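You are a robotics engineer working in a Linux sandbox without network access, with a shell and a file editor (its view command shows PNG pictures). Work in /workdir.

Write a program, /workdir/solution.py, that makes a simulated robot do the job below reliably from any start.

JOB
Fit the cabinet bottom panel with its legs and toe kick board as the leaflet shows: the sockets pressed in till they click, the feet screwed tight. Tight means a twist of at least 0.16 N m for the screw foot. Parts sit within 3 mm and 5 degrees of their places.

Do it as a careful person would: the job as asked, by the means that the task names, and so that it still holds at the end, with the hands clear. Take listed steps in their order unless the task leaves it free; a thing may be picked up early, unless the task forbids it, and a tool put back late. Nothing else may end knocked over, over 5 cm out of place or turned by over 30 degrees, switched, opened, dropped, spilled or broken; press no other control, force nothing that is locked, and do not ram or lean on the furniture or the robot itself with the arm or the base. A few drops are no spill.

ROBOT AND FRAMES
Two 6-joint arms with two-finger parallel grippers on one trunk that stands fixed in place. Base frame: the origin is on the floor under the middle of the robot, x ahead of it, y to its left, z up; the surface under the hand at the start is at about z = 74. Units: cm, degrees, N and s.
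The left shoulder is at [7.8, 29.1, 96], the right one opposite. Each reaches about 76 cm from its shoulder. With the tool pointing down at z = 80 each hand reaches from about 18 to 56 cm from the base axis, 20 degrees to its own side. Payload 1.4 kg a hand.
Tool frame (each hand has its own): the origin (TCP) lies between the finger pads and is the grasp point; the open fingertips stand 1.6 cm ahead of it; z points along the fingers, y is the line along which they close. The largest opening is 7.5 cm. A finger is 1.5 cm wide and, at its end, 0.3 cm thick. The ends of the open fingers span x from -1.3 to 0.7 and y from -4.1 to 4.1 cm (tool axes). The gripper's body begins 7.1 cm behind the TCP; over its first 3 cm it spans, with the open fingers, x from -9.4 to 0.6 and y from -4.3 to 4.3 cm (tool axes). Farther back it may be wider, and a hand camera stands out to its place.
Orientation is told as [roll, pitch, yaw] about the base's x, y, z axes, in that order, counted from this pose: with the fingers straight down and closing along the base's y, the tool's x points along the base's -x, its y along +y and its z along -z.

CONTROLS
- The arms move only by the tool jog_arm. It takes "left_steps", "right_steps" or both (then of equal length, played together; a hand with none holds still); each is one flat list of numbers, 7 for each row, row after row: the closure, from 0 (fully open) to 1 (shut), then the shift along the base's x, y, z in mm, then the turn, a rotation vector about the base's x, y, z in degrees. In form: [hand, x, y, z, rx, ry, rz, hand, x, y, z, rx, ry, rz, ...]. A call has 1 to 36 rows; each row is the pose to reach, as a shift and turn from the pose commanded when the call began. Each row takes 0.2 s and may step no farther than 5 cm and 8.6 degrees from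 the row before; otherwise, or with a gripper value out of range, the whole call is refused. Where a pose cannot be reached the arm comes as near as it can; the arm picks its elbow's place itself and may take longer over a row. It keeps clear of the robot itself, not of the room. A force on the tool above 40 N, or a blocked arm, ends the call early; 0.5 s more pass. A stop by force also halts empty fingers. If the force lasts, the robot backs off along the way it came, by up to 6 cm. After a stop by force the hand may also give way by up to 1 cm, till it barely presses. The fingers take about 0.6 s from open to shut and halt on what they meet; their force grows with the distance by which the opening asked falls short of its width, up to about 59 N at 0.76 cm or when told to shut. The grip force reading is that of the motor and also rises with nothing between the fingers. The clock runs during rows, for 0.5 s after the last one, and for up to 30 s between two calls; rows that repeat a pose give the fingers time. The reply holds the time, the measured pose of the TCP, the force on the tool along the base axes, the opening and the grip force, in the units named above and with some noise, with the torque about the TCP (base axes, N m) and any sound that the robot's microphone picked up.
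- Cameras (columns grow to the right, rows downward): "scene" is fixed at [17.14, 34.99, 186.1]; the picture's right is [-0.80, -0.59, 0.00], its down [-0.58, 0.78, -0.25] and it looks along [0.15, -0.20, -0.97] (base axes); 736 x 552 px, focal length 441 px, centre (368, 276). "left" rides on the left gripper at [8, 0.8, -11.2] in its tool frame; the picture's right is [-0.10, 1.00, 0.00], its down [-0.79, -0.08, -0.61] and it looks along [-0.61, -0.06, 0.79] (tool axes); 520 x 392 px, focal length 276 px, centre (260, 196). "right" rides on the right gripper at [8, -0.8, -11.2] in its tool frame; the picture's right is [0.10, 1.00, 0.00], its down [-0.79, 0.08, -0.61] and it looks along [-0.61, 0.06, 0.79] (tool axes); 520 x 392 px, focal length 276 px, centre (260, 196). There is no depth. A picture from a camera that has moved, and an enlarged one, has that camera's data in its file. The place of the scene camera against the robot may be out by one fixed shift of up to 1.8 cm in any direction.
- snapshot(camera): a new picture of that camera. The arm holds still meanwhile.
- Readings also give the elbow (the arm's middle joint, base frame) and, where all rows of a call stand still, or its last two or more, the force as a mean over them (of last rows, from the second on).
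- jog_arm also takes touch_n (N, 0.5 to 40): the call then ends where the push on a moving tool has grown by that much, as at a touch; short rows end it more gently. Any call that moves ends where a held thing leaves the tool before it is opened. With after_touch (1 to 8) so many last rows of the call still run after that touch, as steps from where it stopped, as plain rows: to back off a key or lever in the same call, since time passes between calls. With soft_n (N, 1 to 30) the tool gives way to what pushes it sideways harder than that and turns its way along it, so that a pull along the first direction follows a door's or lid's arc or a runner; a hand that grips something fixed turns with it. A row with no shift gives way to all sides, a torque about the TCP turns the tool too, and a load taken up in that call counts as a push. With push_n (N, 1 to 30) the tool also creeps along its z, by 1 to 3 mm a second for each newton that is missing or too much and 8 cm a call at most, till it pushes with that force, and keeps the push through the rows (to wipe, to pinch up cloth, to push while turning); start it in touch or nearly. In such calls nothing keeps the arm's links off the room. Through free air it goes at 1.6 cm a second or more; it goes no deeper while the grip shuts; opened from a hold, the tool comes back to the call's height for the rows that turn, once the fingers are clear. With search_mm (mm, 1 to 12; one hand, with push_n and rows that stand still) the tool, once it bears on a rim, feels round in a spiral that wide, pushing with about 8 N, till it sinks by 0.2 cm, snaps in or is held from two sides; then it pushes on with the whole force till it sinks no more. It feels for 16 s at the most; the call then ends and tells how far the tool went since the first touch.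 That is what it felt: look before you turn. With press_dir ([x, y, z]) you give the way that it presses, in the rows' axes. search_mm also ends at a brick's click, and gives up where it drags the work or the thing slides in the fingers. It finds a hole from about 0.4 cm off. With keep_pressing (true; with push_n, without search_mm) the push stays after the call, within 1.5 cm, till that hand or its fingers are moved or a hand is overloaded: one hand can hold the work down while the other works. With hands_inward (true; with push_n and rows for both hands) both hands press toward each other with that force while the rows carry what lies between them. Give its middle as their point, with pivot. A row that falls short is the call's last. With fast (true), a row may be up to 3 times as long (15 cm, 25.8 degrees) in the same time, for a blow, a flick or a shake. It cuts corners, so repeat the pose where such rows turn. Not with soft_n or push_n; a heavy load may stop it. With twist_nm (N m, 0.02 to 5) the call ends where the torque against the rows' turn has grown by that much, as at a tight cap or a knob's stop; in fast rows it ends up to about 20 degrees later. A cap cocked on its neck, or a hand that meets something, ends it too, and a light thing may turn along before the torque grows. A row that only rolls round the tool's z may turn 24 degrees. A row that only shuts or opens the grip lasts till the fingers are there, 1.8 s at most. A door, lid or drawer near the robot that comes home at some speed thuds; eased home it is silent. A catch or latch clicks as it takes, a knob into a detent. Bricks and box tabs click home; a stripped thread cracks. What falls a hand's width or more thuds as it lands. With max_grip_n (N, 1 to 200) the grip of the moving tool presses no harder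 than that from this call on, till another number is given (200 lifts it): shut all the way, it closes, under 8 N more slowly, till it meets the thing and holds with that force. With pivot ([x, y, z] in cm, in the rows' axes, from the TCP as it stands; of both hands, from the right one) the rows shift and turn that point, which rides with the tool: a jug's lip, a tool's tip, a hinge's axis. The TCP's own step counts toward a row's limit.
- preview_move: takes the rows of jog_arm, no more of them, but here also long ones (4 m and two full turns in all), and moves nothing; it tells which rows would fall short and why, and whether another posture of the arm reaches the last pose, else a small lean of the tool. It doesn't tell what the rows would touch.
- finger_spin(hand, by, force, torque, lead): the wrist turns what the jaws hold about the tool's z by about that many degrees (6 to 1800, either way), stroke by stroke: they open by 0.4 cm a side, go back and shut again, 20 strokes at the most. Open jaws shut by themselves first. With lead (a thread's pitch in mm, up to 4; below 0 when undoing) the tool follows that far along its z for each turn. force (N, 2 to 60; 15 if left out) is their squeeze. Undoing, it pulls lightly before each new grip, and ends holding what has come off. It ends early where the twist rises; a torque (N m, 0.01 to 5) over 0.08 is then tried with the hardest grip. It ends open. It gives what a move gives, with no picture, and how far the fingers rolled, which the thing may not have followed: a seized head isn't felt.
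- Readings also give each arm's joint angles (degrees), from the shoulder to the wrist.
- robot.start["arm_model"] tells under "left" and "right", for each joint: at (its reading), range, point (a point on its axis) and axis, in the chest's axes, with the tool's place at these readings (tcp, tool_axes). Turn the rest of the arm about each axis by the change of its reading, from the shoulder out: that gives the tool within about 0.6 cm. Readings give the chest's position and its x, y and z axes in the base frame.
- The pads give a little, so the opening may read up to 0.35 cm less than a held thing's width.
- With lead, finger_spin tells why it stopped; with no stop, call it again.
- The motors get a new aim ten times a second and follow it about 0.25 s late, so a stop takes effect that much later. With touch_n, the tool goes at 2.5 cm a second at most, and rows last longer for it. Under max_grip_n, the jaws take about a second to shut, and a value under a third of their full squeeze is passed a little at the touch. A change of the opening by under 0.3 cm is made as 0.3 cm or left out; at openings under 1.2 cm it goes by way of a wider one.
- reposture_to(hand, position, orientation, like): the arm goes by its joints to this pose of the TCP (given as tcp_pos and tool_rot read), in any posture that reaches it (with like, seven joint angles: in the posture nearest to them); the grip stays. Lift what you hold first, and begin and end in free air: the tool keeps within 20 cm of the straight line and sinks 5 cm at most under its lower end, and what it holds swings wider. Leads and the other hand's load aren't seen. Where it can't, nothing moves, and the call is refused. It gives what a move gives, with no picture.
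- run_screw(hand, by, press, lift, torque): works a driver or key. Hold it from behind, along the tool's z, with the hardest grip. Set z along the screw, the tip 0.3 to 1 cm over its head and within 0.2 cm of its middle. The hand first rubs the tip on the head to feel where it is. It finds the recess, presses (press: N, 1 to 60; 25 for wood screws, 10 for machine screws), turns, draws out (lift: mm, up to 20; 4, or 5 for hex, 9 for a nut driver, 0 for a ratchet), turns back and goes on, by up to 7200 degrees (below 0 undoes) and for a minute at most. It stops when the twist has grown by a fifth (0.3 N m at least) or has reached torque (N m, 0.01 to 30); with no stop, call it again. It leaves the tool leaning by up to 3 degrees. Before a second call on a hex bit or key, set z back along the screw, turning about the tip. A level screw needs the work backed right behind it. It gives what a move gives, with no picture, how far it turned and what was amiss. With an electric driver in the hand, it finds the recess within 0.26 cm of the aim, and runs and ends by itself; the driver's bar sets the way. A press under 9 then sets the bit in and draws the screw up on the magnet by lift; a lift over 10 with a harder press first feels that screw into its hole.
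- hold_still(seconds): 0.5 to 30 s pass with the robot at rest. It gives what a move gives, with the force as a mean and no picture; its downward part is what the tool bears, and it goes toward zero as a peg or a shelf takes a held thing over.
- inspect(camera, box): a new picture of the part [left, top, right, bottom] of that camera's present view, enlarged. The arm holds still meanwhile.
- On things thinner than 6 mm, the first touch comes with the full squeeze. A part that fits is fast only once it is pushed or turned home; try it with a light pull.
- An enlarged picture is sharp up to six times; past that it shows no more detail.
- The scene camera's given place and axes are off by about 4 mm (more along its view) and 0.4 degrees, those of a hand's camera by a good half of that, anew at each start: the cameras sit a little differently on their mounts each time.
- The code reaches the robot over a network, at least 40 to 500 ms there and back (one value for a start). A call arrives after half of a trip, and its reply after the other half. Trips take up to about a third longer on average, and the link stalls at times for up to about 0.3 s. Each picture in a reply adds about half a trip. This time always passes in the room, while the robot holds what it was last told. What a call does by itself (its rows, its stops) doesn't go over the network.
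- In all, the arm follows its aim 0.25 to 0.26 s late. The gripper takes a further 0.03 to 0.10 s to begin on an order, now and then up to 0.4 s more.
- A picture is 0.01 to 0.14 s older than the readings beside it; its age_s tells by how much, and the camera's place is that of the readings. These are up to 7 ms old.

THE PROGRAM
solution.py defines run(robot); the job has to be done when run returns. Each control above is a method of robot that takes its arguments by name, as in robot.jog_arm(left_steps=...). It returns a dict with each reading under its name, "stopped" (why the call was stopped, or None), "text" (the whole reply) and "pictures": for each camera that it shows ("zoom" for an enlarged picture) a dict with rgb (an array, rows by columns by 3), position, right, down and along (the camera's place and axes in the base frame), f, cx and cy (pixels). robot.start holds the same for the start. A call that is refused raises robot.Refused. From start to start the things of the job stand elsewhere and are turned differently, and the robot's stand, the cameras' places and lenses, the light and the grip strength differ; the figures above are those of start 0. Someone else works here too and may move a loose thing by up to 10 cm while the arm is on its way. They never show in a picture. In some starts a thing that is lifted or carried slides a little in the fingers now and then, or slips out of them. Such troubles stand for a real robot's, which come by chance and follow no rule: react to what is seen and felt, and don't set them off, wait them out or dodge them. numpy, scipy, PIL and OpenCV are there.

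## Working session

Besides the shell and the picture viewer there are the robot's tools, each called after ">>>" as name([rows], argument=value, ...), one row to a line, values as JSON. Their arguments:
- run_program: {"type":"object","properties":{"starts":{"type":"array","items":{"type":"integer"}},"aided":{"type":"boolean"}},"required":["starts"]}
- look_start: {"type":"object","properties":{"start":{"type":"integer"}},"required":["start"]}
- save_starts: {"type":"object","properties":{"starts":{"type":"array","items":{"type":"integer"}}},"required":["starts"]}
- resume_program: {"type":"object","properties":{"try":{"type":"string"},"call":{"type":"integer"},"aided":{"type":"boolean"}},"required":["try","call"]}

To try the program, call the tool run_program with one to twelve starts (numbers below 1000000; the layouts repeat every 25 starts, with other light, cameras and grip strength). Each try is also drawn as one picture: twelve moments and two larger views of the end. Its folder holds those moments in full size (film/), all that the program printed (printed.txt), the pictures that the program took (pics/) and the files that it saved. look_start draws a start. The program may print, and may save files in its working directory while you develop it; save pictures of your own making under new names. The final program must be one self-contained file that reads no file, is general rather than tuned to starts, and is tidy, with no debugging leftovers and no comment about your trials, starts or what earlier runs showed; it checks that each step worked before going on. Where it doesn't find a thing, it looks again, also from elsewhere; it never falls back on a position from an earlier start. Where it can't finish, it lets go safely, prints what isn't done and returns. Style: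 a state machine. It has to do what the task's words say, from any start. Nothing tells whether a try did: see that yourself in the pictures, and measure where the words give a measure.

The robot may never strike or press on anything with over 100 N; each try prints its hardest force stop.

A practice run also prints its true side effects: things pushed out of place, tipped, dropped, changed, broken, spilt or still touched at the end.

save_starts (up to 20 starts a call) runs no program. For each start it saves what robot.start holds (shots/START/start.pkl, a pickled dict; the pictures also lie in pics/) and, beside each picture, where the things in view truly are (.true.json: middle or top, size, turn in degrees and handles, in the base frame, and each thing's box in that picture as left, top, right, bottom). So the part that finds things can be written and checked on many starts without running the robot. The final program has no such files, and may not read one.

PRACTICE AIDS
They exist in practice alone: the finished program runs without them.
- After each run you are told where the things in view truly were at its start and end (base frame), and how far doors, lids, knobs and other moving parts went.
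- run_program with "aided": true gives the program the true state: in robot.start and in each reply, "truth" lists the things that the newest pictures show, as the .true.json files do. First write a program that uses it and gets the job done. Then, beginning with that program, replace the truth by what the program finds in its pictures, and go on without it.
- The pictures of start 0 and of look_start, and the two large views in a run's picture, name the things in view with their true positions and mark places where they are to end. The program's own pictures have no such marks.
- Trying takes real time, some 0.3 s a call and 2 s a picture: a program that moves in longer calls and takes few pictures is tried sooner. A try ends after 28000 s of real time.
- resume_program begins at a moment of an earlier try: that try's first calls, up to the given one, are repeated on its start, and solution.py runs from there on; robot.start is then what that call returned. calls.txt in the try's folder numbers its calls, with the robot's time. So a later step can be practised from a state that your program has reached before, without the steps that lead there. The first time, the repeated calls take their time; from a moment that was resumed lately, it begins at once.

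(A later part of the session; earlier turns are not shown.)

```bash
cd /workdir && cat src/65_world.py
```

```text
# ---------------------------------------------------------------- what lies on the table

CELL = 0.4


class Part:
    """A thing that has been found."""

    def __init__(self, kind, frame, sunk=False):
        self.kind, self.frame, self.sunk = kind, frame, sunk
        self.examined, self.read_from, self.handy, self.seated, self.confirmed = False, [], False, False, False
        self.set_downs, self.failures, self.shunned = 0, 0, []

    @property
    def shape(self):
        return self.kind.sunk if self.sunk else self.kind.shape

    @property
    def middle(self):
        return apply(self.frame, self.kind.shape.middle)

    @property
    def must_stand(self):
        """A leg's tenon can only be read while it stands."""
        return self.kind is LEGS and lean_of(self.frame) > 20

    @property
    def things(self):
        return [(shape, self.frame) for shape in ([BOARD, BRACKETS, PINS] if self.kind is BOARDS else [self.shape])]


def seen_share(view, shape, frame, hidden):
    points = apply(frame, shape.points[::3])
    points = points[view.shows(points, 1) & ((points - view.eye) @ view.frame[:3, 2] > 5)]
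    return (sample(hidden, view.project(points)) == 0).sum() / len(shape.points[::3])


def shows_there(found, kind):
    """Whether a fit has found the thing; the board's colour differs little from that of a holder in shade."""
    return found.support > 0.35 and found.score > (0.15 if kind is BOARDS and found.support > 0.55 else 0.4)


class World:
    """The panel, the loose parts round it and those fitted to it."""

    def __init__(self, panel):
        self.panel, self.loose, self.fitted, self.missed, self.lumps = panel, [], {}, [], []
        self.fixtures = [(STAND, np.eye(4)), (UNSEEN, panel)]
        self.grid = np.stack(np.meshgrid(np.arange(-32, 48, CELL), np.arange(-76, 76, CELL), [-1.8], indexing='ij'), -1)[:, :, 0]
        self.grid = self.grid + panel[:3, 3]
        self.table = np.ones(self.grid.shape[:2], np.uint8)

    def place_panel(self, frame):
        """The fitted parts go where the panel goes."""
        frame = upright(frame, PANEL_Z)
        for part in self.fitted.values():
            part.frame = frame @ inv(self.panel) @ part.frame
        self.panel = frame

    def parts(self, kind):
        return [part for part in self.loose if part.kind is kind]

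    def missing(self, kind):
        return kind.count - sum(part.kind is kind for part in [*self.loose, *self.fitted.values()])

    def supports(self):
        return [(SLAB, self.panel)] + [thing for kind in HOLDERS for part in self.parts(kind) for thing in part.things]

    def things(self, but=None):
        return [thing for part in [*self.loose, *self.fitted.values()] if part is not but and part.kind.holds
                for thing in part.things]

    def obstacles(self, but=None):
        return Obstacles(self.supports(), self.fixtures + self.things(but))

    def hiding(self, view, shape, frame, but=None, more=()):
        """The pixels in which other things hide this one or can be taken for it."""
        points = apply(frame, shape.points[::7])
        reach = norm(points - view.eye) - 0.6
        leaflet = [thing for thing in self.fixtures if thing[0] is LEAFLET]
        things = [(other, at) for other, at in self.things(but) + self.supports() if other is not shape or but is None]
        hidden = view.mask([(other, at) for other, at in [*things, *leaflet, *more]
                            if (other.colour == shape.colour and other is not SLAB)
                            or other.blocks(apply(inv(at), view.eye), apply(inv(at), points), reach).any()])
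        if shape.colour in ('black', 'grey'):
            margin = np.ones((2 * int(0.6 * view.pixels_per_cm(frame[:3, 3])) + 1,) * 2, np.uint8)
            hidden |= view.mask(leaflet) > cv2.dilate(view.paint(np.zeros_like(hidden), shape, frame), margin)
        return hidden

    def evidence(self, views, shape, frame, but=None, more=()):
        """How well the views show the shape at this pose, and how much of it they could show."""
        scores, weights = [0], [1e-3]
        for view in views:
            if seen_share(view, shape, frame, view.hidden) > 0.25:
                hidden = self.hiding(view, shape, frame, but, more)
                scores.append(match(view, shape, frame, 0.7, hidden)[0])
                weights.append(ramp(seen_share(view, shape, frame, hidden), 0.25, 0.9) * ramp(view.pixels_per_cm(frame[:3, 3]), 0, 7))
        return np.average(scores, weights=weights), sum(weights)

    def plan(self, views, colour, height, things=()):
        """For each cell of the table, the colour that the views show at a height over it, and whether any does."""
        grid, total, count = self.grid + height * UP, 0, 0
        for view in views:
            pixels = view.project(grid)
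            seen = view.shows(grid, 2) & (sample(view.mask(things), pixels) == 0) & ((grid - view.eye) @ view.frame[:3, 2] > 5)
            total, count = total + seen * sample(view.colour(colour), pixels), count + seen
        return (total / (count + 0.1)).astype(np.float32), (count > 0).astype(np.float32)

    def find_table(self, views):
        """The rectangle round the panel that is mostly wood."""
        wood, seen = self.plan(views, 'wood', 0)
        gain = np.where(norm(self.grid - self.panel[:3, 3]) < 18, 0.5, seen * (wood - 0.6))
        sums = np.cumsum(np.median(gain[35:130], 0))
        columns = slice(sums[:len(sums) // 2].argmin() + 4, sums.argmax() - 3)
        sums = np.cumsum(np.median(gain[:, columns], 1))
        self.table[:] = 0
        self.table[sums[:len(sums) // 2].argmin() + 3:, columns] = 1

    def find_leaflet(self, view):
        """The leaflet leans behind the panel; it takes the place of the room that was kept clear so far."""
        guess = self.panel @ pose([25, 0, -0.9], rot_about('y', 31))
        guess, _ = best_match(view, LEAFLET, turned(LEAFLET, guess, range(-16, 17, 4)), 10, view.hidden)
        found = max((fit(view, LEAFLET, frame, [2, 2, 0.1, 0.2, 0.3, 4], reach=1.5) for back in (0, 1.5, 3)
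                     for frame in turned(LEAFLET, shifted(guess, [back, 0, 0]), (-6, 0, 6))), key=lambda result: result.support)
        self.fixtures = [(STAND, np.eye(4)), (LEAFLET, found.frame)]
        return found

    def candidates(self, views, kind):
        """The places where a thing of this kind may lie, with its heading if it is a long one; the likeliest first."""
        large = kind.shape.size.max() > 10
        things = [thing for thing in self.things() + self.supports() if thing[0].colour == kind.shape.colour
                  or (thing[0] is BOARD and not large)] + self.fixtures[1:]
        colour, seen = self.plan(views, kind.shape.colour, min(kind.shape.size[2], 6) * (1 if large else 0.6), things)
        headings, scores = range(0, 180, 4) if large else [0], []
        for heading in headings:
            outline = rectangle(*kind.shape.size[:2]) if large else circle(2.0)
            corners = (outline @ rot_about('z', heading)[:2, :2].T / CELL)[:, ::-1]
            half = int(abs(corners).max()) + 6
            inside = cv2.fillConvexPoly(np.zeros((2 * half + 1,) * 2, np.float32), np.int32((corners + half) * 16), 1, shift=4)
            around = cv2.dilate(inside, np.ones((11, 11), np.uint8)) - inside
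            inner, outer = (cv2.filter2D(colour, -1, kernel) / (0.8 * cv2.filter2D(seen, -1, kernel) + 0.2 * kernel.sum())
                            for kernel in (inside, around))
            scores.append(inner - 0.6 * outer)
        score, heading = np.max(scores, 0) * self.table, np.argmax(scores, 0)
        peaks = np.argwhere((score == cv2.dilate(score, np.ones((9, 9), np.uint8))) & (score > 0.15))
        return [(self.grid[tuple(at)], headings[heading[tuple(at)]]) for at in sorted(peaks, key=lambda at: -score[tuple(at)])]

    def rests(self, kind, place, heading):
        """The ways in which a thing may rest at a place: each a list of poses, and whether it is sunk in a holder."""
        if kind.shape.size.max() > 10:
            yield [kind.shape.resting(rot_about('z', heading + angle), place) for angle in range(-6, 7, 2)], False
            return
        under = [(shape, abs(apply(inv(frame), place))[:2] - shape.size[:2] / 2) for shape, frame in self.supports()]
        heights = {1.8 for _, gap in under if gap.max() < 1} | ({0} if all(gap.max() > -2 for _, gap in under) else set())
        for axis, lean in kind.leans:
            headings = np.arange(0, 360 if lean % 180 else kind.period or 1, 15)
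            levels = [(height, False) for height in heights]
            if lean == 0 and kind.sunk and any(shape is not SLAB and gap.max() < 0 for shape, gap in under):
                levels.insert(0, (1.8 - kind.depth, True))
            for height, sunk in levels:
                yield [kind.shape.resting(axes, place + height * UP) for axes in rot_about('z', headings) @ rot_about(axis, lean)], sunk

    def identify(self, views, kind, place, heading=0, but=None):
        """The thing of this kind near a place, and how sure that is."""
        best = None, 0
        for frames, sunk in self.rests(kind, place, heading):
            shape = kind.sunk if sunk else kind.shape
            shares = [seen_share(view, shape, frames[0], view.hidden) for view in views]
            masks = {view: self.hiding(view, shape, frames[0], but) for view, share in zip(views, shares) if share > 0.25}
            for view in sorted(masks, key=lambda view: -seen_share(view, shape, frames[0], masks[view]) ** 3 * view.pixels_per_cm(place))[:2]:
                guess, score = best_match(view, shape, frames, 2.5, masks[view])
                if score > 0.3:
                    found = fit(view, shape, guess, ON_TABLE, masks[view])
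                    score, weight = self.evidence(views, shape, found.frame, but)
                    sure = (0.7 * score + 0.3 * found.support) * ramp(weight, -1, 0.6) - 0.04 * (lean_of(found.frame) > 10)
                    if sure > best[1] + 0.02:
                        best = Part(kind, found.frame, sunk), sure
            if best[1] > 0.85:
                break
        return best

    def facing(self, views, board):
        """The board's pose with its brackets on the side where they show, and how plain that is."""
        frames, scores = [board.frame @ turn('z', angle) for angle in (0, 180)], [0, 0]
        for side, solid in itertools.product((0, 1), BRACKETS.solids):
            score, weight = self.evidence(views, Shape('black', [solid]), frames[side], board, [(BOARD, board.frame)])
            scores[side] += (score - 0.3) * weight
        debug('facing', np.array(scores))
        return frames[int(np.argmax(scores))], np.ptp(scores)

    def update(self, views):
        """Forgets the loose things that the views show to be gone, and looks for all that are missing."""
        for part in list(self.loose):
            score, weight = self.evidence(views, part.shape, part.frame, part)
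            if score < 0.3 and weight > 0.7:
                debug('gone', part.kind.name, part.middle, score, weight)
                self.loose.remove(part)
        for kinds in ([BOARDS], HOLDERS[:1], HOLDERS[1:], [CLIPS], [FEET], [SOCKETS, LEGS]):
            found = [self.identify(views, kind, *place) for kind in kinds if self.missing(kind)
                     for place in self.candidates(views, kind)[:2 * self.missing(kind) + 2 + 4 * (len(kinds) > 1 and bool(kind.holds))]]
            for part, sure in sorted(found, key=lambda result: -result[1]):
                if part: debug('   cand', part.kind.name, part.middle, '%.2f lean %.0f' % (sure, lean_of(part.frame)), part.sunk)
                if part and self.missing(part.kind):
                    self.admit(part, sure, views)

    def admit(self, part, sure, views):
        """Takes up a newly seen thing; the more often one was missed at that place, the surer it has to be."""
        misses = sum(other.kind is part.kind and norm(other.middle - part.middle) < 2 for other in self.missed)
        crowded = any(norm(part.middle - other.middle) < 2.8 for other in [*self.loose, *self.fitted.values()] if other.kind.holds)
        if sure > min(0.5 + 0.1 * max(misses - 1, 0), 0.8) and not (crowded and part.kind.holds):
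            part.confirmed = misses > 0
            self.loose.append(part)
            if part.kind is BOARDS:
                part.frame = self.facing(views, part)[0]

    def seats(self, kind, station):
        """The poses in which a part sits right at a station."""
        x, y = STATIONS[station]
        place, headings = {'socket': ([x, y, -1], (90, -90)), 'leg': ([x, y, 1], range(0, 360, 90)),
                           'clip': ([x, y, 2.6], [180]), 'foot': ([x, y, 7], range(0, 360, 30)),
                           'board': ([x - EYE_X - PIN_Y, 0, 0], [-90])}[kind.name]
        return self.panel @ pose(place, rot_about('z', headings))

    def on_table(self, points):
        cells = np.clip((points - self.grid[0, 0])[..., :2] / CELL, 0, np.array(self.table.shape) - 1).astype(int)
        return self.table[cells[..., 0], cells[..., 1]].all(-1)

    def stops(self, part, lasting=False):
        """Poses in which a part can rest for a while, near the middle; lasting: not on or behind the panel."""
        shape, long, lean = part.kind.shape, part.kind is BOARDS, lean_of(part.frame)
        places = apply(self.panel, [[x, y, -1.8] for x in np.arange(-15.5, 8 if lasting else 21, 2.5) for y in np.arange(-45, 46, 2.5)])
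        frames = pose(places[:, None], rot_about('z', np.arange(0, 180, 15) if long else [0])).reshape(-1, 4, 4)
        radius = norm((shape.corners - shape.middle)[:, :2 if lean < 20 else 3]).max()
        sole = np.c_[np.linspace(-16, 16, 13), np.zeros((13, 2))] if long else np.c_[circle(radius, sides=8), np.zeros(8)]
        points = apply(frames, sole)
        level = (clearance(points + UP, 0, self.supports() + self.lumps) > 1.2) & self.on_table(points)
        for support, frame in self.supports():
            if long != (support is SLAB) and (long or not lasting):
                inside = (abs(apply(inv(frame) @ frames, sole / 2)[..., :2]) < (support.size[:2] / 2 - 0.5 if long else 6)).all((1, 2))
                frames[inside, 2, 3] += 1.8
                level |= inside
        frames = frames[level & (clearance(points + UP, 0, self.lumps) > 0)]
        body = np.concatenate([sole + height * UP for height in np.linspace(1, shape.size[2], 3)])
        room = clearance(apply(frames, body), 2, self.obstacles(part).others)
        frames = frames[room > 0]
        costs, chosen = norm(frames[:, :2, 3] - self.panel[:2, 3] * [0.9, 0.6]) / 8 - room[room > 0], []
        while len(chosen) < (36 if long else 8) and np.isfinite(costs).any():
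            chosen.append(frames[costs.argmin()])
            costs[norm(frames[:, :3, 3] - chosen[-1][:3, 3]) + 25 * norm(frames[:, :3, 0] - chosen[-1][:3, 0]) < (14 if long else 9)] = np.inf
        leans = [np.eye(3)] + [part.frame[:3, :3]] * bool(20 < lean < 150) + [rot_about('x', 90)] * bool(lean > 110)
        return [shape.resting(frame[:3, :3] @ rot_about('z', angle) @ axes, frame[:3, 3])
                for frame in chosen for axes in leans for angle in range(0, 360, 180 if long else 30)]

    def slides(self, part):
        """Poses close by, with room all round, to which a part on the table can be dragged."""
        frames = np.array([shifted(part.frame, [*shift, 0]) for reach in (1.5, 2.5, 4) for shift in circle(reach, sides=12)])
        points = apply(frames, part.kind.shape.points[::3])
        free = clearance(points, 0, self.supports() + self.obstacles(part).others) > 0.8
        return [] if part.sunk else list(frames[free & self.on_table(points)])

    def best_move(self, arms, parts, seats, held=None, direct=True):
        """The part that is best fitted next, and its next carry; None where there is no way."""
        for effort in range(3):
            moves = [(part, choose_move(arms, part, seats, self.stops(part) if effort else [], self.obstacles(part),
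                                        direct and not part.must_stand, self.slides(part) if effort > 1 else None, held))
                     for part in parts]
            best = min(((part, move) for part, move in moves if move), key=lambda pair: pair[1].cost, default=None)
            if best and best[1].cost < (REGRIP_COST + 3, 22, np.inf)[effort]:
                break
        return best

    def aside(self, arms, part, obstacles, held=None):
        """A carry that takes a part to a handier place, or None."""
        stops = [stop for stop in self.stops(part, lasting=True) if norm(stop[:2, 3] - part.frame[:2, 3]) > 8]
        for slides in (None, []) if stops else ():
            move = choose_move(arms, part, stops, [], obstacles, slides=slides, held=held)
            if move:
                return move._replace(final=False)
        return None

    def endangered(self, arms, part):
        """Whether the legs, once they stand on the panel, will keep the hands from a part."""
        if part.kind is SOCKETS or apply(inv(self.panel), part.middle)[0] < 5:
            return False
        free = self.aside(arms, part, Obstacles(self.supports(), self.fixtures + [(ASSEMBLY, self.panel)]))
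        return not free or free.cost > 5
```

```bash
cd /workdir && cat src/68_grip.py src/25_parts.py
```

```text
# ---------------------------------------------------------------- working with a held part

# How a part goes in: how high over its seat it meets the rim, below which height it is in, the force that takes it
# that far, the headings in which it can be dipped in, from where to where it is slid then, and its leading point.
Entry = namedtuple('Entry', 'touch inside force headings slide tip', defaults=(range(0, 360, 30), (-0.35, 0.9), (0, 0, 0)))
ENTRIES = {'socket': Entry(0.9, 0.58, 11), 'leg': Entry(1.6, 1.1, 5, range(45, 360, 90)),
           'clip': Entry(6.0, 5.4, 3, slide=(0.7, -1.2)), 'foot': Entry(1.6, 1.41, 5, slide=(-0.5, 0.9)),
           'board': Entry(1.4, 1.0, 1.5, tip=(0, PIN_Y, 2.75))}
DIP = 9.0
MOST_SAG = np.repeat([0.4, 1.0], 3)
PIN_GAP = 1.28                                          # from a pin to the middle of the eye that it touches
FINE_LEG = Shape('black', LEG.solids, 0.1)


def grips_something(arm, hold):
    return -0.45 < arm.width - hold.width < 0.25


def without_spin(frame, former):
    """The pose with the turn about its own axis that it had before."""
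    return frame @ turn('z', -rotvec(former[:3, :3].T @ frame[:3, :3])[2])


def read_tenon(view, frame, hidden):
    """A standing leg's pose, turned as its square tenon shows."""
    frame, _ = best_match(view, LEG, [frame], 1.5, hidden)
    frame = fit(view, LEG, frame, [1, 1, 0.2, 2, 2, 8], hidden).frame
    return max((fit(view, FINE_LEG, frame @ turn('z', angle), [0.2, 0.2, 0.2, 1, 1, 20], hidden, 0.25, frame[:3, :3])
                for angle in range(0, 90, 15)), key=lambda result: result.support)


class Grip:
    """A part in a hand, and the pose to which it is being worked."""

    def __init__(self, move, part):
        self.arm, self.hold, self.part, self.goal = move.arm, move.hold, part, move.target
        self.entry, self.arm.weight = ENTRIES[part.kind.name], part.kind.weight
        planned, self.tip, self.phase, self.mishaps = inv(move.grip), pose(self.entry.tip), 0, 0
        self.sag = np.zeros(6)
        self.held = self.trusted = shifted(planned, step_between(planned, inv(self.arm.tool) @ part.frame)[:3] * [1, 0, 1])

    @property
    def frame(self):
        return self.arm.tool @ self.held

    @property
    def offset(self):
        """Shift and turn from the goal to the part, at its leading point."""
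        return step_between(self.goal @ self.tip, self.frame @ self.tip)

    @property
    def load(self):
        return apply(self.held, np.concatenate([shape.points[::8] for shape, _ in self.part.things]))

    @property
    def place(self):
        """The shift from the goal to the part, in the goal's axes."""
        return self.offset[:3] @ self.goal[:3, :3]

    def tool_at(self, offset):
        return nudged(self.goal @ self.tip, offset) @ inv(self.held @ self.tip)

    def tool_for(self, height=0.0):
        return self.tool_at(np.r_[height * UP, 0, 0, 0])

    def tool_by(self, place):
        """The tool pose to ask for, so that the part comes to a place given in the goal's axes."""
        return self.tool_at(np.r_[self.goal[:3, :3] @ place, 0, 0, 0] - self.sag)

    def move_by(self, *places):
        """Takes the part through free air to these places, and learns at each by how much the arm misses it."""
        for place in places:
            self.arm.line(self.tool_by(place))
            miss = self.offset - np.r_[self.goal[:3, :3] @ place, 0, 0, 0]
            self.sag = np.clip(self.sag + 0.4 * miss, -MOST_SAG, MOST_SAG)
            debug('  by', np.array(place), self.place - place, self.offset[3:])
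        self.check()

    def push(self, places, forces, point=None):
        """Takes the part through places while it is pushed with forces at a point of it, all in the goal's axes."""
        point, tools = self.entry.tip if point is None else point, map(self.tool_by, places)
        self.arm.play([self.arm.aim_for(tool, self.goal[:3, :3] @ force, apply(tool @ self.held, point))
                       for tool, force in zip(tools, forces)])
        debug('  push', np.array(places[-1]), np.array(forces[-1]), '->', self.place, self.offset[3:], 'F %.1f' % self.arm.pressing())
        self.check()

    def stand_level(self):
        """Presses the board's lower edge down at its goal's height and takes from that how high and how level it lies in the fingers."""
        for _ in range(4):
            place = self.place * [1, 1, 0]
            self.push([place] * 6, np.outer([0, 1, 2, 3, 4, 4], -UP), np.zeros(3))
            error = step_between(np.eye(4), inv(self.goal) @ self.frame) * [0, 0, 1, 0, 1, 0]
            self.held = self.trusted = inv(self.arm.tool) @ self.goal @ nudged(inv(self.goal) @ self.frame, -error)
            debug('  level', error)
            if abs(error[2]) < 0.4 and abs(error[4]) < 1.5:
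                return
        raise Setback('the board does not stand level')

    def check(self):
        if not grips_something(self.arm, self.hold):
            raise Setback(f'the {self.part.kind.name} is not in the fingers')

    def refit(self, view, world, doubtful=False):
        """Takes from the hand's picture how the part lies in the fingers; a large slide counts only where it shows plainly."""
        tool, kind, guess = self.arm.tool, self.part.kind, self.frame
        hidden = world.hiding(view, kind.shape, guess, self.part)
        tight, loose = (fit(view, kind.shape, guess, spread, hidden, reach, tool[:3, :3], tool @ self.trusted)
                        for spread, reach in (([0.2, 0.15, 0.2, 1, 1, 3], 0.5), ([1, 0.3, 1, 3, 15, 10], 1.3)))
        lead = 0.06 if loose.support > 0.8 or doubtful else 0.25
        slid = loose.support > tight.support + lead + 0.3 * ramp(loose.cover, 0.4, 0.15)
        found = loose if slid else tight
        if found.support > 0.3:
            self.held = inv(tool) @ (found.frame if kind.period else without_spin(found.frame, guess))
            self.trusted = self.held if slid or found.cover > 0.55 else self.trusted
        debug('  inhand', step_between(guess, self.frame), 'tight %.2f %.2f %.2f' % tight[2:], 'loose %.2f' % loose.support, 'SLID' * bool(slid))
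        keep('hand', view, [(kind.shape, self.frame)], hidden)

    def aim(self, offset, force):
        tool = self.tool_at(np.asarray(offset, float))
        return self.arm.aim_for(tool, -force * UP, (tool @ self.held @ self.tip)[:3, 3])

    def work(self, offsets, forces):
        """Takes the part through these offsets from the goal while it is pressed down with these forces."""
        self.arm.play([self.aim(offset, force) for offset, force in zip(offsets, forces)], joint_step=3.5)
        debug('  work ->', self.offset, 'F %.1f' % self.arm.pressing(), self.arm.width)
        self.check()

    def press(self, height, force, rows=4, place=None):
        """Brings the part upright to a height over the goal and presses it down there; returns the height reached."""
        offset = np.r_[self.offset[:2] if place is None else place, height, 0, 0, 0]
        self.arm.play(list(np.linspace(self.arm.aim, self.aim(offset, force), rows + 1)[1:]))
        debug('  press %.2f %.0f ->' % (height, force), self.offset, 'F %.1f' % self.arm.pressing(), self.arm.width)
        self.check()
        return self.offset[2]

    def feel_rim(self, place):
        """Rests the part on the rim beside the hole and takes the goal's height from that; False if it is in already."""
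        entry = self.entry
        self.work([np.r_[place[:2], entry.touch + up, 0, 0, 0] for up in (0.5, 0.5, 0.5, 0.3, 0, 0, 0, 0, 0)],
                  np.array([0, 0, 0, 0, 0.1, 0.4, 0.7, 1, 1]) * entry.force)
        error = self.offset - np.r_[place[:2], entry.touch, 0, 0, 0]
        if error[2] < -0.7 or error[:3] @ unit(place) < -0.4:
            return False
        self.goal = shifted(self.goal, error[2] * UP)
        self.work([np.r_[place[:2], entry.touch + 0.6, 0, 0, 0]] * 2 + [np.r_[0, 0, entry.touch + 0.6, 0, 0, 0]] * 2, [0] * 4)
        return True

    def dips(self, obstacles):
        """The directions in which the arm has the reach and the room to dip the part, the best first."""
        arm, ways = self.arm, (self.goal[:3, :3] @ rot_about('z', list(self.entry.headings)))[:, :, 0]
        tools = np.array([self.tool_at(np.r_[self.entry.touch * UP, DIP * np.cross(UP, way)]) for way in ways])
        gaps = clearance(*robot_points(arm.side, tools, self.hold.width), obstacles.supports + obstacles.others)
        outward = ways @ unit(arm.tool[:3, 0] * [-1, -1, 0])
        costs = 4 * ramp(joint_margin(arm.joints_near(tools)), 28, 8) + 4 * ramp(gaps, 0.4, -0.4) - 0.6 * abs(outward) - 0.2 * outward
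        debug('  dips', costs)
        return ways[np.argsort(costs)[:(costs < costs.min() + 1.5).sum()]]

    def spiral(self, radii, forces, yaw, count):
        """Rubs the part over the rim in a spiral, from the first radius and force to the second, and ends in the middle.

        The force swells and ebbs on the way, since friction holds the soft arm back.
        """
        angle, height = np.radians(45) * np.arange(count) + self.phase, self.entry.touch - 0.05
        reach, pushes = np.linspace(*radii, count), np.linspace(*forces, count) * (1 + 0.7 * np.sin(1.7 * angle))
        offsets = np.c_[reach * np.cos(angle), reach * np.sin(angle), np.full(count, height),
                        np.cos(0.6 * angle), np.sin(0.6 * angle), yaw * np.sin(0.77 * angle)]
        self.phase += 2
        self.work([offsets[0], *offsets, *[[0, 0, height, 0, 0, 0]] * 2], [0, *pushes, *[forces[1]] * 2])

    def tilt_in(self, way, yaw):
        """Dips the part's low edge past the rim, slides it up against the far side and rights it there."""
        lean, (start, end) = DIP * np.cross(UP, way), self.entry.slide
        marks = [(start, 0.6, 0, 0, 0), (start, 0.6, 1, 0, 0), (start, 0.4, 1, 0, 0), (start, 0, 1, 0, 1.5),
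                 (end / 3, -0.1, 1, yaw, 1.5), (end, -0.1, 1, -yaw, 1.5), (0.8 * end, -0.1, 0.5, yaw, 2.5),
                 (0.55 * end, -0.1, 0, -yaw, 3), (0.1 * end, -0.1, -0.15, 0, 3)]
        marks = np.array([np.r_[along * way + (self.entry.touch + up) * UP, tilt * lean + spin * UP, force]
                          for along, up, tilt, spin, force in marks])
        rows = np.concatenate([marks[:1]] + [np.linspace(a, b, 4)[1:] for a, b in zip(marks, marks[1:])])
        self.work(rows[:, :6], rows[:, 6])

    def take_anew(self):
        """Lets a part that is jammed in its hole right itself between the fingers."""
        height = self.press(self.offset[2], 0)
        self.arm.work_fingers(self.hold.width + 0.8)
        self.arm.work_fingers(0)
        self.held = self.trusted = inv(self.arm.tool) @ shifted(self.goal, height / 2 * UP)
        self.check()

    def lower(self):
        """Lowers the part where it is till something bears it."""
        for _ in range(25):
            if self.arm.pressing() > 2 or apply(self.frame, self.part.kind.shape.points)[:, 2].min() < TABLE_Z:
                return
            self.arm.line(shifted(self.arm.tool, -1.2 * UP))

    def let_go(self):
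        self.arm.weight = 0.0
        self.press(self.offset[2], 0)
        self.part.frame = self.frame
        self.arm.work_fingers(self.hold.width + self.hold.play)
        self.arm.line(backed_off(self.arm.tool))


FRONT_X, REAR_X, LEG_Y, PEG_X, EYE_X, PIN_Y = -4.8, 7.0, 10.5, 1.8, 3.5, 2.1
STATIONS = [(x, y) for x in (REAR_X, FRONT_X) for y in (LEG_Y, -LEG_Y)]

PANEL = Shape('white', [Solid(rectangle(22, 30), -0.01, 0, holes=[
    Solid(outline, -0.01, 0) for outline in [np.array([[-9.42, 0], [-6.85, -1.8], [-6.85, 1.8]])]
    + [circle(0.54, x, y + peg, 12) for x, y in STATIONS for peg in (-PEG_X, PEG_X)]])], 0.6)
SOCKET = Shape('black', [Solid(rectangle(5.6, 4.4, corner=0.8), 1.0, 1.8),
                         Solid(circle(1.95), 1.8, 3.6, holes=[Solid(rectangle(1.9, 1.9), 1.9, 3.6)])]
               + [Solid(circle(0.5, x, sides=16), 0.1, 1.0) for x in (-PEG_X, PEG_X)])
LEG = Shape('black', [Solid(rectangle(1.5, 1.5), 0, 0.15, rectangle(1.78, 1.78)), Solid(rectangle(1.78, 1.78), 0.15, 1.6),
                      Solid(circle(1.5), 1.6, 7.6, holes=[Solid(circle(0.92, sides=24), 5.0, 7.6)])])
CLIP = Shape('orange', [Solid(circle(2.0), 0, 1.6, holes=[Solid(circle(1.55), 0, 1.6)]),
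                        Solid(circle(0.9, EYE_X, sides=24), 0, 1.6, holes=[Solid(circle(0.45, EYE_X, sides=16), 0, 1.6)]),
                        Solid(rectangle(0.8, 0.8, 2.3), 0, 1.6)])
FOOT = Shape('grey', [Solid(circle(0.87, sides=16), 0, 1.85), Solid(circle(2.3), 1.85, 3.17),
                      Solid(circle(2.3), 3.17, 3.3, circle(2.16))])
BOARD = Shape('brown', [Solid(rectangle(30, 1.2), 0, 9.6)], 0.35)


def fingertips(width):
    """The ends of both fingers in the tool frame."""
    return Shape('black', [Solid(rectangle(3.7, 0.95, -1.25, side * (width / 2 + 0.475)), -2.0, 1.5,
                                 rectangle(1.1, 0.3, 0.05, side * (width / 2 + 0.15))) for side in (1, -1)])


def gripper_body(width):
    """The roots of the fingers and the rails in the tool frame."""
    roots = [Solid(rectangle(10, 2.5, -4.4, side * (width / 2 + 1.25)), -5.1, -2.0,
                   rectangle(3.8, 1.0, -1.3, side * (width / 2 + 0.5))) for side in (1, -1)]
    return Shape('black', roots + [Solid(rectangle(10, width + 5, -4.4), -6.8, -5.1),
                                   Solid(rectangle(10, 8.8, -4.4), -11, -6.3)], 5)


SOCKET_HOLDER = Shape('pink', [Solid(rectangle(15, 16.5), 0, 1.8, holes=[
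    Solid(circle(0.55, x, y + peg, 12), 0.8, 1.8) for x in (-4, 4) for y in (-4.25, 4.25) for peg in (-PEG_X, PEG_X)])], 0.6)
LEG_HOLDER = Shape('pink', [Solid(rectangle(29, 15), 0, 1.8, holes=[
    Solid(outline, 0.2, 1.8) for y in (-4, 4) for outline in (
        circle(0.95, -11.7, y, 16), circle(0.95, -3.9, y, 16), rectangle(1.9, 1.9, 3.6, y), rectangle(1.9, 1.9, 10.6, y))])], 0.6)
LUMP = Shape('wood', [Solid(circle(7.5, sides=12), 0, 2.4)], 5)
BRACKETS = Shape('black', [Solid(rectangle(1.5, 2.2, x, 1.7), 4.3, 5.4) for x in (-LEG_Y, LEG_Y)])
PINS = Shape('white', [Solid(circle(0.4, x, PIN_Y, 12), 2.8, 4.3) for x in (-LEG_Y, LEG_Y)])
SLAB = Shape('white', [Solid(rectangle(22.2, 30, -0.1), -1.8, 0)], 5)
LEAFLET = Shape('white', [Solid(rectangle(0.3, 42), 0, 29.7)], 1)
STAND = Shape('black', [Solid(rectangle(24.4, 86, 4), 80, 89.5), Solid(circle(4, -2, sides=8), 89.5, 190)]
              + [Solid(circle(5.5, 6, y, 8), 89.5, 100) for y in (-30, 30)], 20)
UNSEEN = Shape('white', [Solid(rectangle(200, 200, 70), -2, 9), Solid(rectangle(100, 200, 71), 0, 26)], 50)

# A way to hold a part: the width between the pads, the point of the pads that lies on its axis, how high that is
# at the least, how low the fingertips may reach, what it costs, the headings that fit (None: any), where along
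# the part's x, and how much wider the fingers open for it.
Hold = namedtuple('Hold', 'width pad height floor cost headings along play', defaults=(None, 0, 1.8))
DEEP_PAD, MID_PAD, TIP_PAD, VERY_TIPS, PAST_TIPS = (-1.0, -1.0), (-0.5, 0.1), (-0.15, 0.9), (0, 1.35), (0, 1.95)
# A kind of thing: how many there are, the turn after which it looks the same, the leans at which it can rest,
# what shows of it in a holder and how deep it sinks there, how high over its seat it arrives, its weight,
# its holds, those that are only for tight spots, and how far to each side of its seat it is worked.
Kind = namedtuple('Kind', 'name shape count period leans sunk depth rise weight holds spare_holds sweep',
                  defaults=([('x', 0)], None, 0, 0, 0, [], [], 0))
SOCKETS = Kind('socket', SOCKET, 4, 180, [('x', 0), ('x', 30), ('x', 98), ('y', 115), ('x', 180)],
               Shape('black', SOCKET.solids[:2]), 1.0, 2.2, 0.35,
               [Hold(3.9, TIP_PAD, 2.6, 2.0, 0), Hold(4.4, TIP_PAD, 1.4, -9, 1.5, (0, 180))],
               [Hold(3.9, TIP_PAD, 3.0, 2.0, 1), Hold(3.9, VERY_TIPS, 3.1, 2.0, 5)])
LEGS = Kind('leg', LEG, 4, 0, [('x', 0), ('x', 90), ('x', 180)], Shape('black', LEG.solids[2:]), 1.6, 2.8, 0.45,
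            [Hold(3.0, MID_PAD, 4.4, 0, 0), Hold(3.0, MID_PAD, 6.0, 0, 0.4),
             Hold(3.0, TIP_PAD, 4.2, 0, 0.6), Hold(3.0, TIP_PAD, 6.2, 0, 0.9)],
            [Hold(3.0, TIP_PAD, 2.5, 0, 2), Hold(3.0, TIP_PAD, 6.9, 0, 2), Hold(3.0, PAST_TIPS, 4.5, 0, 2)])
CLIPS = Kind('clip', CLIP, 2, 360, [('x', 0), ('x', 90)], None, 0, 7.2, 0.1, [Hold(4.0, TIP_PAD, 0.8, 0.2, 0)],
             [Hold(1.8, TIP_PAD, 0.8, 0.2, 4, along=EYE_X)])
FEET = Kind('foot', FOOT, 4, 0, [('x', 0), ('x', 52), ('x', 90), ('x', 180)], Shape('grey', FOOT.solids[1:]), 1.6, 2.8, 0.3,
            [Hold(4.7, MID_PAD, 2.55, -9, 0), Hold(4.7, TIP_PAD, 2.55, 1.8, 0.2)],
            [Hold(4.7, TIP_PAD, 2.9, -9, 1), Hold(4.7, VERY_TIPS, 2.9, -9, 5)])
BOARDS = Kind('board', BOARD, 1, 180, rise=3.0, weight=2.6, sweep=4.0,
              holds=[Hold(1.2, DEEP_PAD, 8.4, 0, abs(along) / 2, (0, 180), along) for along in (0, -2.5, 2.5)],
              spare_holds=[Hold(1.2, DEEP_PAD, 8.4, 0, 4, (0, 180), along) for along in (-6, 6)])
HOLDERS = [Kind('leg holder', LEG_HOLDER, 1, 180), Kind('socket holder', SOCKET_HOLDER, 1, 180)]
ASSEMBLY = Shape('black', [Solid(circle(2.4, x, y, 12), 0, 10.4) for x, y in STATIONS], 5)
```

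```bash
cd /workdir && python dev/log.py 031 | cut -c1-220 | head -120
```

```text
031_start103 t=1662  SURVEY@30 | soL@49 0.43+ | soL@67 0.44+ {80 jog_arm {'stopped': 'stopped in row 4 (left hand): the arm was blocked; the commanded pose is now the me} slid@83 slid@85 0.57+ | soL@93 0.38+ | soL@112 [1
031_start105 t=2001  SURVEY@30 | soL@49 0.42+ | soR@66 0.95- 0.64- | soL@93 0.82- 0.33+ | soL>@118 slid@126 | soR@132 1.00- 0.98- 0.45+ | boR>@164 | boR>@166 | foR>@179 [182 the fingers missed the foot] SURVEY@185 | foR>
031_start107 t=1734  SURVEY@29 | soL@48 0.37+ | soL@67 0.40+ | soL@85 0.41+ | soL@103 0.44+ | leL@120 T | leL@123 0.02+ | leR@139 T | leR@144 -0.15+ | leR>@160 slid@166 slid@168 | leL>@174 | leL@190 T | leL@193 0.30+ | l
031_start108 t=274  SURVEY@31 {'socket holder': 1} | soL@50 | soL@52 0.40+ | soL@69 0.45+ | soL@87 0.43+ | soL@105 0.49+ | leL@123 T | leL@126 0.01+ | leR@142 | leR@142 | leR@142 | leR@142 | leR@142 | leR@142 | leR@142 |
031_start109 t=1520  SURVEY@30 | soL@49 0.33+ | soL@67 0.29+ | soL@85 [89 the fingers missed the socket] SURVEY@92 | soL@96 0.39+ | soL@114 0.30+ | leL@131 T | leL@134 0.14+ | leR@150 T | leR@154 -0.09+ | leR@170 T | leR
031_start110 t=1520  SURVEY@29 | soL@48 0.29+ | soL@65 0.33+ | soL@83 0.37+ | soL@101 0.18+ | leL@118 T | leL@121 -0.17+ | leR@137 T | leR@141 -0.12+ | leR@160 T | leR@163 slid@171 0.08+ | leR@179 T | leR@182 -0.03+ | cl
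031_start111 t=1647  SURVEY@29 | soL@49 0.88- 0.40+ | soL@73 0.31+ | soL@91 SURVEY@93 | soL@95 short0.5 0.38+ | soL@113 0.45+ | leL@131 T | leL@134 -0.24+ | leR@150 T | leR@154 slid@162 1.53- -0.13+ | leL@178 T | leL@182
031_start115 t=1397  SURVEY@29 | soL@48 0.34+ | soL@66 SURVEY@68 | soL@70 slid@76 0.37+ | soL@88 0.44+ | soL@106 0.38+ | leL@124 | leL@124 -0.07+ | leL@140 T | leL@143 -0.01+ | leR@159 T | leR@163 0.10+ | leR@179 T | leR
031_start116 t=1524  SURVEY@29 | soL@48 0.40+ | soL@66 0.31+ | soL@84 0.44+ | soL@102 0.47+ | leL@120 | leL@120 -0.04+ | leR@136 T | leR@140 -0.07+ | leL@156 T | leL@160 0.30+ | leR@177 T | leR@181 -0.08+ | clL@197 6.08-
031_start118 t=1586  SURVEY@29 | soL@48 slid@58 0.78- 0.28+ | soL@72 0.22+ {85 jog_arm {'stopped': 'stopped in row 4 (left hand): the arm was blocked; the commanded pose is now the me} 0.30+ | soL@99 SURVEY@102 | soL@104
```

```bash
cd /workdir && python dev/log.py 031 | grep -v start108 | cut -c1-2600
```

```text
031_start103 t=1662  SURVEY@30 | soL@49 0.43+ | soL@67 0.44+ {80 jog_arm {'stopped': 'stopped in row 4 (left hand): the arm was blocked; the commanded pose is now the me} slid@83 slid@85 0.57+ | soL@93 0.38+ | soL@112 [116 the fingers missed the socket] SURVEY@119 | soL@123 0.46+ | leL@140 T | leL@143 -0.03+ | leR@159 T | leR@163 0.02+ | leR>@179 [182 the fingers missed the leg] SURVEY@185 | leR>@189 slid@195 slid@197 | leL>@203 | leL@219 T | leL@222 -0.09+ | leR>@238 slid@245 slid@247 | leL>@253 slid@261 slid@263 | leL>@269 | leL@283 T | leL@286 0.02+ | clL@302 4.45+ | clL@321 4.07+ | foL@340 1.26+ screwL150.0 t0.13 t0.17 t0.21 t0.31 t0.29 t0.37 t0.35 t0.48 | foR@430 1.29+ screwR150.0 t0.15 t0.24 t0.33 t0.32 t0.46 | foR@519 1.17+ screwL210.0 t0.17 t0.24 t0.28 t0.30 t0.33 t0.32 t0.33 t0.32 t0.45 | foR@616 slid@624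 1.20+ screwR210.0 t0.30 t0.37 t0.44 | boR>@708 | boR>@711 | boR@724 | boL@763 DONE
031_start105 t=2001  SURVEY@30 | soL@49 0.42+ | soR@66 0.95- 0.64- | soL@93 0.82- 0.33+ | soL>@118 slid@126 | soR@132 1.00- 0.98- 0.45+ | boR>@164 | boR>@166 | foR>@179 [182 the fingers missed the foot] SURVEY@185 | foR>@189 [192 the fingers missed the foot] SURVEY@195 | foR>@199 [202 the fingers missed the foot] SURVEY@205 | foR>@209 slid@215 put0.58 | leL@223 T | leL@228 0.01+ | leR@247 T SURVEY@251 | leR@253 T | leR@256 -0.08+ | leR>@272 slid@278 | leL@286 T | leL@290 0.02+ | leR>@306 | leR>@321 | leR>@335 | leR@349 T | leR@352 -0.01+ | clL>@368 | clL@383 4.23+ v0.51 | clL>@402 | clL@417 3.66+ | foR@437 1.20+ screwL105.0 t0.12 t0.23 t0.28 t0.25 t0.33 t0.33 t0.34 t0.35 t0.32 t0.51 | foR@555 1.11+ screwR112.5 t0.13 t0.15 t0.26 t0.34 t0.35 t0.33 t0.33 t0.38 t0.46 | foR@670 | foR@673 1.29+ screwL150.0 t0.08 t0.18 t0.26 t0.33 t0.31 t0.35 t0.36 t0.31 t0.37 t0.47 | foR@766 1.25+ screwR217.5 t0.20 t0.33 t0.39 t0.50 t0.54 t0.72 | boR>@860 | boR@874 | boR@918 | boR@956 DONE
031_start107 t=1734  SURVEY@29 | soL@48 0.37+ | soL@67 0.40+ | soL@85 0.41+ | soL@103 0.44+ | leL@120 T | leL@123 0.02+ | leR@139 T | leR@144 -0.15+ | leR>@160 slid@166 slid@168 | leL>@174 | leL@190 T | leL@193 0.30+ | leR>@211 | leR>@221 | leL@235 T | leL@240 -0.06+ | clL@256 4.93+ | clL@276 4.32+ v0.50 | foL@295 1.58- 1.18+ screwL217.5 t0.31 t0.33 t0.46 t0.59 | foR@393 1.25+ screwR142.5 t0.23 t0.22 t0.31 t0.31 t0.35 t0.49 | foL@487 1.23+ screwL210.0 t0.13 t0.17 t0.24 t0.28 t0.28 t0.32 t0.33 t0.32 t0.36 t0.49 | foR@585 1.20+ screwR217.5 t0.22 t0.37 t0.37 t0.51 t0.61 t0.71 | boR>@680 | boR>@683 put0.40 | boR@696 | boL@735 DONE
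031_start109 t=1520  SURVEY@30 | soL@49 0.33+ | soL@67 0.29+ | soL@85 [89 the fingers missed the socket] SURVEY@92 | soL@96 0.39+ | soL@114 0.30+ | leL@131 T | leL@134 0.14+ | leR@150 T | leR@154 -0.09+ | leR@170 T | leR@173 0.09+ | leR@189 T | leR@192 -0.06+ | clL@208 4.91+ | clL@229 6.09- 6.07- 6.11- 6.04- 6.09- 4.49+ v0.59 | foL@282 1.23+ screwL210.0 t0.15 t0.23 t0.22 t0.28 t0.34 t0.29 t0.30 t0.47 | foR@376 1.21+ screwL135.0 t0.25 t0.37 t0.45 t0.61 | foL@473 1.25+ screwL210.0 t0.11 t0.13 t0.35 t0.29 t0.32 t0.31 t0.35 t0.31 t0.35 t0.52 | foR@570 1.17+ screwL210.0 t0.08 t0.19 t0.20 t0.31 t0.28 t0.30 t0.31 t0.29 t0.30 t0.38 t0.51 | boR>@671 | boR>@675 | boR@688 | boL@727 | boL@770 DONE
031_start110 t=1520  SURVEY@29 | soL@48 0.29+ | soL@65 0.33+ | soL@83 0.37+ | soL@101 0.18+ | leL@118 T | leL@121 -0.17+ | leR@137 T | leR@141 -0.12+ | leR@160 T | leR@163 slid@171 0.08+ | leR@179 T | leR@182 -0.03+ | clL@198 4.61+ | clL@220 4.06+ v0.56 | foL@246 1.25+ screwL225.0 t0.15 t0.21 t0.31 t0.29 t0.30 t0.31 t0.26 t0.35 t0.29 t0.37 t0.56 | foR@337 1.27+ screwR127.5 t0.35 t0.50 | foR@436 1.21+ screwL210.0 t0.04 t0.19 t0.21 t0.30 t0.31 t0.45 | foR@530 1.21+ screwR210.0 t0.06 t0.13 t0.21 t0.27 t0.28 t0.30 t0.32 t0.33 t0.44 | boR>@627 | boR>@630 put0.36 | boL@643 | boL@682 | boL@724 DONE
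031_start111 t=1647  SURVEY@29 | soL@49 0.88- 0.40+ | soL@73 0.31+ | soL@91 SURVEY@93 | soL@95 short0.5 0.38+ | soL@113 0.45+ | leL@131 T | leL@134 -0.24+ | leR@150 T | leR@154 slid@162 1.53- -0.13+ | leL@178 T | leL@182 0.42+ | leR@199 T | leR@204 0.04+ | clL@220 4.91+ | clL@241 4.85+ v0.58 | foL@261 1.27+ screwL210.0 t0.10 t0.22 t0.33 t0.31 t0.28 t0.33 t0.38 t0.44 | foL@355 slid@366 1.23+ screwL157.5 t0.05 t0.09 t0.24 t0.29 t0.30 t0.34 t0.32 t0.32 t0.30 t0.36 t0.40 | foL@445 1.25+ v0.43 screwL210.0 t0.10 t0.13 t0.24 t0.35 t0.34 t0.35 t0.32 t0.32 t0.33 t0.30 t0.42 | foR@545 slid@553 1.24+ screwL210.0 t0.07 t0.26 t0.31 t0.30 t0.27 t0.34 t0.31 t0.34 t0.35 t0.38 t0.41 | boR>@647 | boR>@651 put0.34 | boL@664 | boL@703 DONE
031_start115 t=1397  SURVEY@29 | soL@48 0.34+ | soL@66 SURVEY@68 | soL@70 slid@76 0.37+ | soL@88 0.44+ | soL@106 0.38+ | leL@124 | leL@124 -0.07+ | leL@140 T | leL@143 -0.01+ | leR@159 T | leR@163 0.10+ | leR@179 T | leR@182 0.03+ | clL@198 4.88+ | clL@219 6.05- 6.13- 6.10- 4.38+ | foL@260 1.19+ screwL210.0 t0.16 t0.17 t0.18 t0.27 t0.25 t0.30 t0.34 t0.31 t0.33 t0.51 | foL@356 1.21+ screwL135.0 t0.08 t0.14 t0.24 t0.30 t0.31 t0.44 t0.51 | foL@456 1.24+ screwL210.0 t0.11 t0.22 t0.29 t0.33 t0.30 t0.39 t0.34 t0.34 t0.35 t0.52 | foL@553 1.24+ screwL210.0 t0.12 t0.20 t0.26 t0.34 t0.33 t0.31 t0.34 t0.39 t0.27 t0.43 | boR>@650 | boR>@654 put0.51 | boL@667 | boL@706 | boL@744 DONE
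031_start116 t=1524  SURVEY@29 | soL@48 0.40+ | soL@66 0.31+ | soL@84 0.44+ | soL@102 0.47+ | leL@120 | leL@120 -0.04+ | leR@136 T | leR@140 -0.07+ | leL@156 T | leL@160 0.30+ | leR@177 T | leR@181 -0.08+ | clL@197 6.08- 4.80+ | clL@225 4.22+ | foL@249 1.20+ screwL172.5 t0.08 t0.24 t0.21 t0.32 t0.31 t0.32 t0.32 t0.27 t0.30 t0.37 t0.50 | foL@358 1.24+ screwL135.0 t0.34 t0.50 t0.45 t0.60 | foL@453 1.25+ screwL210.0 t0.05 t0.10 t0.13 t0.17 t0.37 t0.29 t0.30 t0.32 t0.35 t0.39 t0.48 | foL@551 1.25+ screwL210.0 t0.09 t0.24 t0.23 t0.29 t0.33 t0.32 t0.37 t0.30 t0.42 | boR>@647 | boR>@651 put0.50 | boL@664 | boL@704 | boL@742 DONE
031_start118 t=1586  SURVEY@29 | soL@48 slid@58 0.78- 0.28+ | soL@72 0.22+ {85 jog_arm {'stopped': 'stopped in row 4 (left hand): the arm was blocked; the commanded pose is now the me} 0.30+ | soL@99 SURVEY@102 | soL@104 0.45+ | soL@122 0.40+ | leR@140 T | leR@144 -0.12+ | leR@160 | leR@160 -0.26+ | leR@176 T | leR@179 -0.01+ | leR@195 T | leR@198 0.01+ | clL@214 4.79+ | clR@235 slid@244 4.17+ | foL@255 1.24+ screwL142.5 t0.19 t0.23 t0.31 t0.28 t0.33 t0.31 t0.37 t0.32 t0.35 t0.48 | foR@354 [361 the foot does not come free] replan put0.58 | foR@370 1.19+ screwR142.5 t0.31 t0.35 t0.53 | foR@459 1.29+ screwL210.0 t0.07 t0.18 t0.24 t0.30 t0.30 t0.32 t0.33 t0.35 t0.35 t0.47 | foR@557 1.25+ screwR217.5 t0.21 t0.32 t0.38 t0.46 t0.63 t0.78 | boR>@651 | boR>@654 | boR@667 | boL@706 | boL@746 DONE
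```

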